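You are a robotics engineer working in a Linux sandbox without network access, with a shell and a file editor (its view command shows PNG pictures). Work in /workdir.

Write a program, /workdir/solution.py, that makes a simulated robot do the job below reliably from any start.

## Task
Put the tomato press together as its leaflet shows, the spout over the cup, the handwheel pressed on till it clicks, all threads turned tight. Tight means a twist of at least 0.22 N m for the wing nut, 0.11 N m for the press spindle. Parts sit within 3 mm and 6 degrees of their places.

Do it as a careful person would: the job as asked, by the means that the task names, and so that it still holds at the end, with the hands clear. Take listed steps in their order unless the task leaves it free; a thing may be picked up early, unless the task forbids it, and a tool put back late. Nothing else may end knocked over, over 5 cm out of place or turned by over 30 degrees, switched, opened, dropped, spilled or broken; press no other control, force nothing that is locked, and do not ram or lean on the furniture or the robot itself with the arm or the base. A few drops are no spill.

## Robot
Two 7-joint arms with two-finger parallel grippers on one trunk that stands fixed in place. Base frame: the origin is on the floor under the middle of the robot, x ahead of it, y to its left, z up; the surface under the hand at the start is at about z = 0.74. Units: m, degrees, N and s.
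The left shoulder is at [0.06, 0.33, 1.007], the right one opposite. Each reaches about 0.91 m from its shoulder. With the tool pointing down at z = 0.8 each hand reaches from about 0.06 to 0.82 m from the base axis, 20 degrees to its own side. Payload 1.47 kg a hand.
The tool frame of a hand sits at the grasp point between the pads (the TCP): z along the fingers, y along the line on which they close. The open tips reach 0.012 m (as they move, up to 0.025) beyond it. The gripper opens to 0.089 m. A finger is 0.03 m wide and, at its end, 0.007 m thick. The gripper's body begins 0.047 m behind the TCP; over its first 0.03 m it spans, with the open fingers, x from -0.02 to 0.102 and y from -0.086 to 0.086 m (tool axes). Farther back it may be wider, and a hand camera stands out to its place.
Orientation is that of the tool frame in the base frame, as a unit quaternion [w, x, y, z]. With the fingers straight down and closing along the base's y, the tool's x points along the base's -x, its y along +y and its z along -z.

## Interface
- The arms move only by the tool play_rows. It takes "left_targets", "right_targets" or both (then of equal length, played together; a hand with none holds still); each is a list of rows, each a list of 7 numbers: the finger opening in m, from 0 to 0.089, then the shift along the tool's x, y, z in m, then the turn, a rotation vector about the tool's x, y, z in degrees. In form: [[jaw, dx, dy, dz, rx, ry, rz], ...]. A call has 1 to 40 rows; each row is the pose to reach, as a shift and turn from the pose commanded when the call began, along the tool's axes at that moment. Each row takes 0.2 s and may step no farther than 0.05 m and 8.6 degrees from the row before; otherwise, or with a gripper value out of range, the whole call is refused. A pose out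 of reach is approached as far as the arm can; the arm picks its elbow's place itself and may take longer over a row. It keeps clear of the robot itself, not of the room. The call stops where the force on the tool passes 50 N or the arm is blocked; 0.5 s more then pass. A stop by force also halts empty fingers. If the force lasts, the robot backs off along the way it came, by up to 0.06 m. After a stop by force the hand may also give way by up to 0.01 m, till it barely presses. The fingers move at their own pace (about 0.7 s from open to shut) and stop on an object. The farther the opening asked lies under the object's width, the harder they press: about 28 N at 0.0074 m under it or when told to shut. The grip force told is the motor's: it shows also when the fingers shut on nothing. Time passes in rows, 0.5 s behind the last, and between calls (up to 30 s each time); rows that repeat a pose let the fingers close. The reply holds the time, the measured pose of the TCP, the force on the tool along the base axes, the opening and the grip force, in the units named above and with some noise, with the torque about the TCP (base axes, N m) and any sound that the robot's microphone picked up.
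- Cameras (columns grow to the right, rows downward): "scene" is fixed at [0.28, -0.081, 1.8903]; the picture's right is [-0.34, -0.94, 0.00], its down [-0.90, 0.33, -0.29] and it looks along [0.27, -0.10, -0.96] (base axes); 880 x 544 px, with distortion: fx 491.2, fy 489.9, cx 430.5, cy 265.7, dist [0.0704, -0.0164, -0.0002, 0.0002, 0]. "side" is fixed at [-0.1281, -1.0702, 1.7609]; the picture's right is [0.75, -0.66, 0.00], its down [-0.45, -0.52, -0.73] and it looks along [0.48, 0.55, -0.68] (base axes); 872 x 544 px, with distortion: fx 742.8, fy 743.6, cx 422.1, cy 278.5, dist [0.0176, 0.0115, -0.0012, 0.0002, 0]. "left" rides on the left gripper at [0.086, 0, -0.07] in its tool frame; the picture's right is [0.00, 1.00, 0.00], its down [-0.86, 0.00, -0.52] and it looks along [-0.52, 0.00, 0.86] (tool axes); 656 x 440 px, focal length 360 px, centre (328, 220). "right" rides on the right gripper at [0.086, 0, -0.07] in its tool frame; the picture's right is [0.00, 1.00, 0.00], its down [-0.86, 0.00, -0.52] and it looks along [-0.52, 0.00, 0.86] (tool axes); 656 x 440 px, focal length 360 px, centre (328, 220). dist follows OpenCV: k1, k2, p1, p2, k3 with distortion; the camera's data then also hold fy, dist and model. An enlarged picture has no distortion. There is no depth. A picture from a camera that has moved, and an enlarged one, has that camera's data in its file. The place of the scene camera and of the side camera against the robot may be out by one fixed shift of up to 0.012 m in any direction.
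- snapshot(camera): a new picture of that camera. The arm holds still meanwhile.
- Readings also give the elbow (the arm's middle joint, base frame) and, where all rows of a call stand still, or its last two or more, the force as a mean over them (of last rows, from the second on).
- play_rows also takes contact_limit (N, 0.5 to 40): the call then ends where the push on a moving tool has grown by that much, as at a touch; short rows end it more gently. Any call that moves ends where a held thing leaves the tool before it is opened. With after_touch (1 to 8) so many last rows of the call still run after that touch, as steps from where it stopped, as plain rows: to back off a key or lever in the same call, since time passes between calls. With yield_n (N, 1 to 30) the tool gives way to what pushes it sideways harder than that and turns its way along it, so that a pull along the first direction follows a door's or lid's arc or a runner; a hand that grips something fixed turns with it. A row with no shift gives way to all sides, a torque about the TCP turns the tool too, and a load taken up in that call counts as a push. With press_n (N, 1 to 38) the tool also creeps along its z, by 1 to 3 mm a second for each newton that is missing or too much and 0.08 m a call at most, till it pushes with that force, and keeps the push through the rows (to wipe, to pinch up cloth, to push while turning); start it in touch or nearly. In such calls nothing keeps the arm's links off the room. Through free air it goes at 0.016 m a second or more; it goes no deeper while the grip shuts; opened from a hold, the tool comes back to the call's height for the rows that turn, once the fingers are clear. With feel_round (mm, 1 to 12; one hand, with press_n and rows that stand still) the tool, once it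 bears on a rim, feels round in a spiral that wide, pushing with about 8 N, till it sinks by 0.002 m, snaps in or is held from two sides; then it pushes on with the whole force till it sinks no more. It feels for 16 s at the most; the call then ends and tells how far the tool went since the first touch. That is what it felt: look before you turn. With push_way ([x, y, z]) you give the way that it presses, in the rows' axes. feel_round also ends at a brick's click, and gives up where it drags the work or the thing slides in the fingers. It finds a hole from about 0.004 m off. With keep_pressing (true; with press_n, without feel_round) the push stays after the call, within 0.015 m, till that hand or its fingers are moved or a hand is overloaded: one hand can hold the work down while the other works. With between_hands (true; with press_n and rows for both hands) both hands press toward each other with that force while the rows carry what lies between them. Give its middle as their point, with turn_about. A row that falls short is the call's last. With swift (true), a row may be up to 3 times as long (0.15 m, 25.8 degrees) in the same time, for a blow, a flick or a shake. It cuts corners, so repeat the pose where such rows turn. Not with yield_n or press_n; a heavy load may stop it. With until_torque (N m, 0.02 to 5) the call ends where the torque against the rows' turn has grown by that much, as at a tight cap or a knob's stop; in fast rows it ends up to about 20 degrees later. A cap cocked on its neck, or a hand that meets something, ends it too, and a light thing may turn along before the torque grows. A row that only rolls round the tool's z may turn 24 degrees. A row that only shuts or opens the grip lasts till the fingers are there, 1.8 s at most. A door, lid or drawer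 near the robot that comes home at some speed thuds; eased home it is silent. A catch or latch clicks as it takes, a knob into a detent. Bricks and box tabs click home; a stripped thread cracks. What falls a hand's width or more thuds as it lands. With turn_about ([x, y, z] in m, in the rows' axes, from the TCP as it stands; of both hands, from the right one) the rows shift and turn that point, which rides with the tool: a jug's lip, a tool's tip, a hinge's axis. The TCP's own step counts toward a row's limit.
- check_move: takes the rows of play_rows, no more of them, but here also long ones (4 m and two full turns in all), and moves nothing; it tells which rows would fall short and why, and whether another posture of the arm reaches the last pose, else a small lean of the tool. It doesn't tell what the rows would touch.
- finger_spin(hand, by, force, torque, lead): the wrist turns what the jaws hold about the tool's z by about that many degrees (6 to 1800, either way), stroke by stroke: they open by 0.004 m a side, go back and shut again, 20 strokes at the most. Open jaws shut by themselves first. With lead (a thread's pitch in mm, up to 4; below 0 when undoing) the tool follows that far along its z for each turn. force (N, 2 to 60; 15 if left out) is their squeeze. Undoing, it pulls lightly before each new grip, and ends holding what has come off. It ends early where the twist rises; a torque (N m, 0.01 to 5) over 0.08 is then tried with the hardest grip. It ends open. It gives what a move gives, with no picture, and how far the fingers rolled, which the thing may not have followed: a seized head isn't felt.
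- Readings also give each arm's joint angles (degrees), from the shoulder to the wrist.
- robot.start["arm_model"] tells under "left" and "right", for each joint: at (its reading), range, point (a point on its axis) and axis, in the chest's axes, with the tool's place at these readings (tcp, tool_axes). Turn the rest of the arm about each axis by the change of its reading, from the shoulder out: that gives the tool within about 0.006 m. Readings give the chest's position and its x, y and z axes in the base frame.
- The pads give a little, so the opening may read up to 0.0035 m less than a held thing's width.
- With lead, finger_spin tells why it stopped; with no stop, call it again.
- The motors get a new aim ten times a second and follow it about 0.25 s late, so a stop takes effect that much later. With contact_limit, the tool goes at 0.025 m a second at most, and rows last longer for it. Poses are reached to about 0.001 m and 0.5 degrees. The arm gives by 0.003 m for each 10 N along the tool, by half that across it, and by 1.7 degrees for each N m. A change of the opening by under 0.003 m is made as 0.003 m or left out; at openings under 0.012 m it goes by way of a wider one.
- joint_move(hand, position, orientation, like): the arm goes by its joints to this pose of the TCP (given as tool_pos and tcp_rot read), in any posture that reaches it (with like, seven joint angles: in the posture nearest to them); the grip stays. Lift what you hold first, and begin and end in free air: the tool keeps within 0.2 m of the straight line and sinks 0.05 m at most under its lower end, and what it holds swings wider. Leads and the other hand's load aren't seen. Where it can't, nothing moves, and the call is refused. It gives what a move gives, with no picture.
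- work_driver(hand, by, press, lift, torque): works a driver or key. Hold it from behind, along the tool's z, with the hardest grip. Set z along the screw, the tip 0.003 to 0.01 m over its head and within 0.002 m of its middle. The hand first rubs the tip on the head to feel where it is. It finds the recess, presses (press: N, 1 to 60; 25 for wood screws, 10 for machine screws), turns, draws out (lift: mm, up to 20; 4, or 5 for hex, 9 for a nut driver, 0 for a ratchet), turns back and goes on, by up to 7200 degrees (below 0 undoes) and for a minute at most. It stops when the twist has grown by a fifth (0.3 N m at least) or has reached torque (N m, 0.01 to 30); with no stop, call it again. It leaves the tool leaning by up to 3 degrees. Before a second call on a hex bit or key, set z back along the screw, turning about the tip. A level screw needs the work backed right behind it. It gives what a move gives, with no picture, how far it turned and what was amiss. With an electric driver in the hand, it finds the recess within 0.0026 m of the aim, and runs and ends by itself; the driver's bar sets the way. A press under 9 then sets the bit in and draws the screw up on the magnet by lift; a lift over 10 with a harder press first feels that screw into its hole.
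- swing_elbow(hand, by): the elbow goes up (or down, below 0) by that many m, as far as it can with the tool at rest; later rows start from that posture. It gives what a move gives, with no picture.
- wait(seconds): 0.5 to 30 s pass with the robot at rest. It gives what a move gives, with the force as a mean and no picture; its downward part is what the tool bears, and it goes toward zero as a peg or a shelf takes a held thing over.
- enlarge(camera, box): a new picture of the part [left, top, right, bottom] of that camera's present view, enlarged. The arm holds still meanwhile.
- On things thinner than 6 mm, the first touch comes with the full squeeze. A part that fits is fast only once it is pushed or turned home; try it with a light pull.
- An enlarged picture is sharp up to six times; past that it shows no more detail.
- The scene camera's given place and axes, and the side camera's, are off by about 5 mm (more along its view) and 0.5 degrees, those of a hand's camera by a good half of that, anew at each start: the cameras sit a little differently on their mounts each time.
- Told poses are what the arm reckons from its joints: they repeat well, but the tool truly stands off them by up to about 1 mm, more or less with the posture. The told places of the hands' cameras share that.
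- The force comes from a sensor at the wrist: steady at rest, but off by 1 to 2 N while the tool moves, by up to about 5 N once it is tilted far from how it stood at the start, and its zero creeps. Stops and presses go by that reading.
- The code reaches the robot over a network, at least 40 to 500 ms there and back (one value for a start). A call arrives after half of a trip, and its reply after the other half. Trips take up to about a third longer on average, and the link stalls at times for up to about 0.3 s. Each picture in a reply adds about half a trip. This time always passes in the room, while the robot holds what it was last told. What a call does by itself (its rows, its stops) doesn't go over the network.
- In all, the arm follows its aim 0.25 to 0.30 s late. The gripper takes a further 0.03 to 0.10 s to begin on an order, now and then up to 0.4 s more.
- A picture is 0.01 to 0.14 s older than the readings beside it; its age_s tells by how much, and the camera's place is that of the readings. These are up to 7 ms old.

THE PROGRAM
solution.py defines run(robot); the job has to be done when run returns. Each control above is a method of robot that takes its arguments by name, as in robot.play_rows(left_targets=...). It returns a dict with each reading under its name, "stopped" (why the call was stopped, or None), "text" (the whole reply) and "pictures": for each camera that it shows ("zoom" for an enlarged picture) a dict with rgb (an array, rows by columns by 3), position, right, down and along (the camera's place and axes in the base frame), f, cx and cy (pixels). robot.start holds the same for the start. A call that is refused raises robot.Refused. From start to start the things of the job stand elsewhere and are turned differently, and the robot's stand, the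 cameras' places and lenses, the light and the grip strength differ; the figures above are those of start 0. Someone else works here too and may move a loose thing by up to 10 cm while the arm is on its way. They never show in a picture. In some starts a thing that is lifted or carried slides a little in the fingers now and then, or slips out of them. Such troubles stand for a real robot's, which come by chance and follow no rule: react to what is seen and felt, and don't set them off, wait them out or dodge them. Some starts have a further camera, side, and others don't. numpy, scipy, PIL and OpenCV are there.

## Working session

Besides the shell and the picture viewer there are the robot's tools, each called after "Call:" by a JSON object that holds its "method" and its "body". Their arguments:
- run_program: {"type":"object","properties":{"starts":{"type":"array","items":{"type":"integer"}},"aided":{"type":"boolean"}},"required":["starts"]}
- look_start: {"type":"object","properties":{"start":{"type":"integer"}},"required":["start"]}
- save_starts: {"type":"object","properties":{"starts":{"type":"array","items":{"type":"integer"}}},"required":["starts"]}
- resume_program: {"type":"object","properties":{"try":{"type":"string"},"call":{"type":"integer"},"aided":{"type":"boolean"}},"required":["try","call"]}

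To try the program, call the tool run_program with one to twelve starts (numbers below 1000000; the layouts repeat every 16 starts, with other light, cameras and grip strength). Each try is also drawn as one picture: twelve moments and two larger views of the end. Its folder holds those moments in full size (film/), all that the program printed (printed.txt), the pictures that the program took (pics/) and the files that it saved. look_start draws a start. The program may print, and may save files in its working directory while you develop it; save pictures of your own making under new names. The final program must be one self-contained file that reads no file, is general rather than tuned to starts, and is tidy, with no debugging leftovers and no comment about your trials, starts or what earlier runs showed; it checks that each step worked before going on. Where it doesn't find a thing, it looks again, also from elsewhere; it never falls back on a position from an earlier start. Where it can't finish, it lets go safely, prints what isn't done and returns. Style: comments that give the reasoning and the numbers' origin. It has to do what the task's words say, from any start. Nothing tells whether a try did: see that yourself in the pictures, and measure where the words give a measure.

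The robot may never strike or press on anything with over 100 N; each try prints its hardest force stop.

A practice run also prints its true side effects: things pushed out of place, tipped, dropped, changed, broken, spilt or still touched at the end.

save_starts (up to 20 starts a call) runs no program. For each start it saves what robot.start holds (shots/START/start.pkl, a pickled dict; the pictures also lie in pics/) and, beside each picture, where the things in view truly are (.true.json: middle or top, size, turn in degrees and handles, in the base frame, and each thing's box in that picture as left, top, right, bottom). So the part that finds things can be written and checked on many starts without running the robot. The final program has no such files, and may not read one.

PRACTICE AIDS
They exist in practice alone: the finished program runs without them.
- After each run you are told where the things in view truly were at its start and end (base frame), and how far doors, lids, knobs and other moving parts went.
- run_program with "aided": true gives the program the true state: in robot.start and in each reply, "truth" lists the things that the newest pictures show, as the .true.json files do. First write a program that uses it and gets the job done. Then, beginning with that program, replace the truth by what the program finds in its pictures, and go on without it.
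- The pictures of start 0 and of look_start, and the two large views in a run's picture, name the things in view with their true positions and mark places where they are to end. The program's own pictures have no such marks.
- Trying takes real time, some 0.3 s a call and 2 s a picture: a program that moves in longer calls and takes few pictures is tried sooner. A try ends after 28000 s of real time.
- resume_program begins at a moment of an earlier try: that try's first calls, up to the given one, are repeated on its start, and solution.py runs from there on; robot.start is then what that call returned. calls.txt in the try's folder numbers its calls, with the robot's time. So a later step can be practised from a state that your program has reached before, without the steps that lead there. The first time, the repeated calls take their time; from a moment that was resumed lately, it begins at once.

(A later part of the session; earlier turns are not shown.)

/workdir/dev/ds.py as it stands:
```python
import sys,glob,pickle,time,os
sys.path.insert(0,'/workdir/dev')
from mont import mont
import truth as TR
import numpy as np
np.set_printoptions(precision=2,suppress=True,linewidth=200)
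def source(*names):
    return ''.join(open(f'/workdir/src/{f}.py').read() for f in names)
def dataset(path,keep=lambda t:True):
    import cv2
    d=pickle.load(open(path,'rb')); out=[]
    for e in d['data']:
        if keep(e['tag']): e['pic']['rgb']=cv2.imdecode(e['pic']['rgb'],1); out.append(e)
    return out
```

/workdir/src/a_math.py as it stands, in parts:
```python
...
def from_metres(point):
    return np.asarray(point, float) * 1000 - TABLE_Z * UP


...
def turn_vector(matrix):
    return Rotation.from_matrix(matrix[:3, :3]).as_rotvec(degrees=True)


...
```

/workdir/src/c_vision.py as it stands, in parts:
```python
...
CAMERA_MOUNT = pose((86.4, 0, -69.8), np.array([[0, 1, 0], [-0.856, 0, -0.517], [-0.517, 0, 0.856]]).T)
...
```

```bash
cd /workdir; export OMP_NUM_THREADS=1 OPENBLAS_NUM_THREADS=1
cat > dev/t7.py <<'E'
from t6 import *
for run in ('runs/010_start16','runs/010_start23'):
  for e in dataset(run+'/data.pkl',lambda t:t in('calz0','calz1','calz3','sv00','sv23')):
    p=e['pic']; T=e['pose']@CAMERA_MOUNT; A=np.array([p['right'],p['down'],p['along']]).T
    print(e['side'],e['tag'],from_metres(p['position'])-T[:3,3],turn_vector(T[:3,:3].T@A),p['f'],p['cx'],p['cy'],p['rgb'].shape,p['position'],p['along'])
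E
python3 dev/t7.py; head -8 runs/010_start16/calls.txt | cut -c1-200; ls runs/010_start16
```

```text
left calz0 [0.44 1.54 1.84] [ 0.31 -0.19 -0.02] 590.6 328.0 220.0 (440, 656, 3) [ 0.6  -0.24  1.18] [-0.01  0.02 -1.  ]
left calz1 [ 0.34  0.2  -0.22] [ 0.03  0.13 -0.  ] 590.6 328.0 220.0 (440, 656, 3) [ 0.41 -0.29  1.12] [ 0.56  0.16 -0.81]
left calz3 [0.1  0.59 0.03] [ 0.02 -0.13  0.12] 590.6 328.0 220.0 (440, 656, 3) [ 0.66 -0.04  1.12] [-0.16 -0.56 -0.81]
left sv00 [ 0.48  0.57 -0.4 ] [-0.02 -0.07  0.09] 720.3 656.0 440.0 (440, 656, 3) [ 0.43 -0.11  1.19] [-0.  0. -1.]
left sv23 [0.28 0.97 0.3 ] [-0.05 -0.12  0.06] 720.3 0.0 0.0 (440, 656, 3) [0.73 0.15 1.19] [-0. -0. -1.]
right calz0 [-0.39 -0.01  0.16] [ 0.05 -0.14  0.14] 590.6 328.0 220.0 (440, 656, 3) [ 0.77 -0.2   1.13] [-0.51 -0.09 -0.86]
right calz1 [-0.87  0.   -0.42] [ 0.08 -0.09  0.11] 590.6 328.0 220.0 (440, 656, 3) [ 0.53 -0.42  1.12] [ 0.19  0.55 -0.81]
right calz3 [-0.21  0.02 -0.12] [ 0.   -0.07  0.12] 590.6 328.0 220.0 (440, 656, 3) [ 0.48 -0.08  1.12] [ 0.36 -0.45 -0.81]
right sv00 [-0.18  0.05 -0.4 ] [-0.06 -0.    0.02] 720.3 656.0 440.0 (440, 656, 3) [ 0.43 -0.35  1.19] [-0.  0. -1.]
right sv23 [-0.88  0.08 -0.53] [ 0.04 -0.08  0.1 ] 720.3 0.0 0.0 (440, 656, 3) [ 0.73 -0.61  1.19] [-0. -0. -1.]
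left calz0 [ 0.82 -0.13 -0.4 ] [-0.09  0.02 -0.04] 590.6 328.0 220.0 (440, 656, 3) [ 0.73 -0.03  1.17] [-0.25  0.13 -0.96]
left calz1 [ 1.1  -0.26  0.12] [-0.08  0.02 -0.01] 590.6 328.0 220.0 (440, 656, 3) [ 0.48 -0.1   1.12] [ 0.49  0.32 -0.81]
left calz3 [ 0.45 -0.65  0.04] [ 0.04 -0.11  0.15] 590.6 328.0 220.0 (440, 656, 3) [0.65 0.21 1.12] [ 0.01 -0.58 -0.81]
left sv00 [ 0.82 -0.76 -0.1 ] [-0.07 -0.07  0.12] 720.3 656.0 440.0 (440, 656, 3) [0.48 0.13 1.19] [-0. -0. -1.]
left sv23 [ 0.82 -1.13 -0.03] [-0.07 -0.16 -0.01] 720.3 0.0 0.0 (440, 656, 3) [0.78 0.39 1.19] [-0.01 -0.   -1.  ]
right calz0 [-0.02 -0.61 -0.16] [ 0.03 -0.18  0.1 ] 590.6 328.0 220.0 (440, 656, 3) [0.71 0.05 1.17] [-0.17 -0.09 -0.98]
right calz1 [-0.3   0.36 -0.69] [ 0.01 -0.2   0.11] 590.6 328.0 220.0 (440, 656, 3) [ 0.65 -0.19  1.12] [-0.01  0.58 -0.81]
right calz3 [-0.07  0.38 -0.53] [ 0.04 -0.08  0.1 ] 590.6 328.0 220.0 (440, 656, 3) [0.48 0.12 1.12] [ 0.49 -0.31 -0.81]
right sv00 [ 0.08  0.77 -1.  ] [-0.06 -0.    0.04] 720.3 656.0 440.0 (440, 656, 3) [ 0.48 -0.11  1.19] [-0. -0. -1.]
right sv23 [ 0.42  0.72 -0.5 ] [-0.11  0.06  0.06] 720.3 0.0 0.0 (440, 656, 3) [ 0.78 -0.37  1.19] [-0. -0. -1.]
1 0.9 s play_rows
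2 1.9 s play_rows
3 5.8 s joint_move
4 9.4 s joint_move
5 12.2 s joint_move
6 12.4 s enlarge
7 14.9 s joint_move
8 15.2 s enlarge
calls.txt
data.pkl
film
film.png
log.txt
pics
printed.txt
solution.py
```

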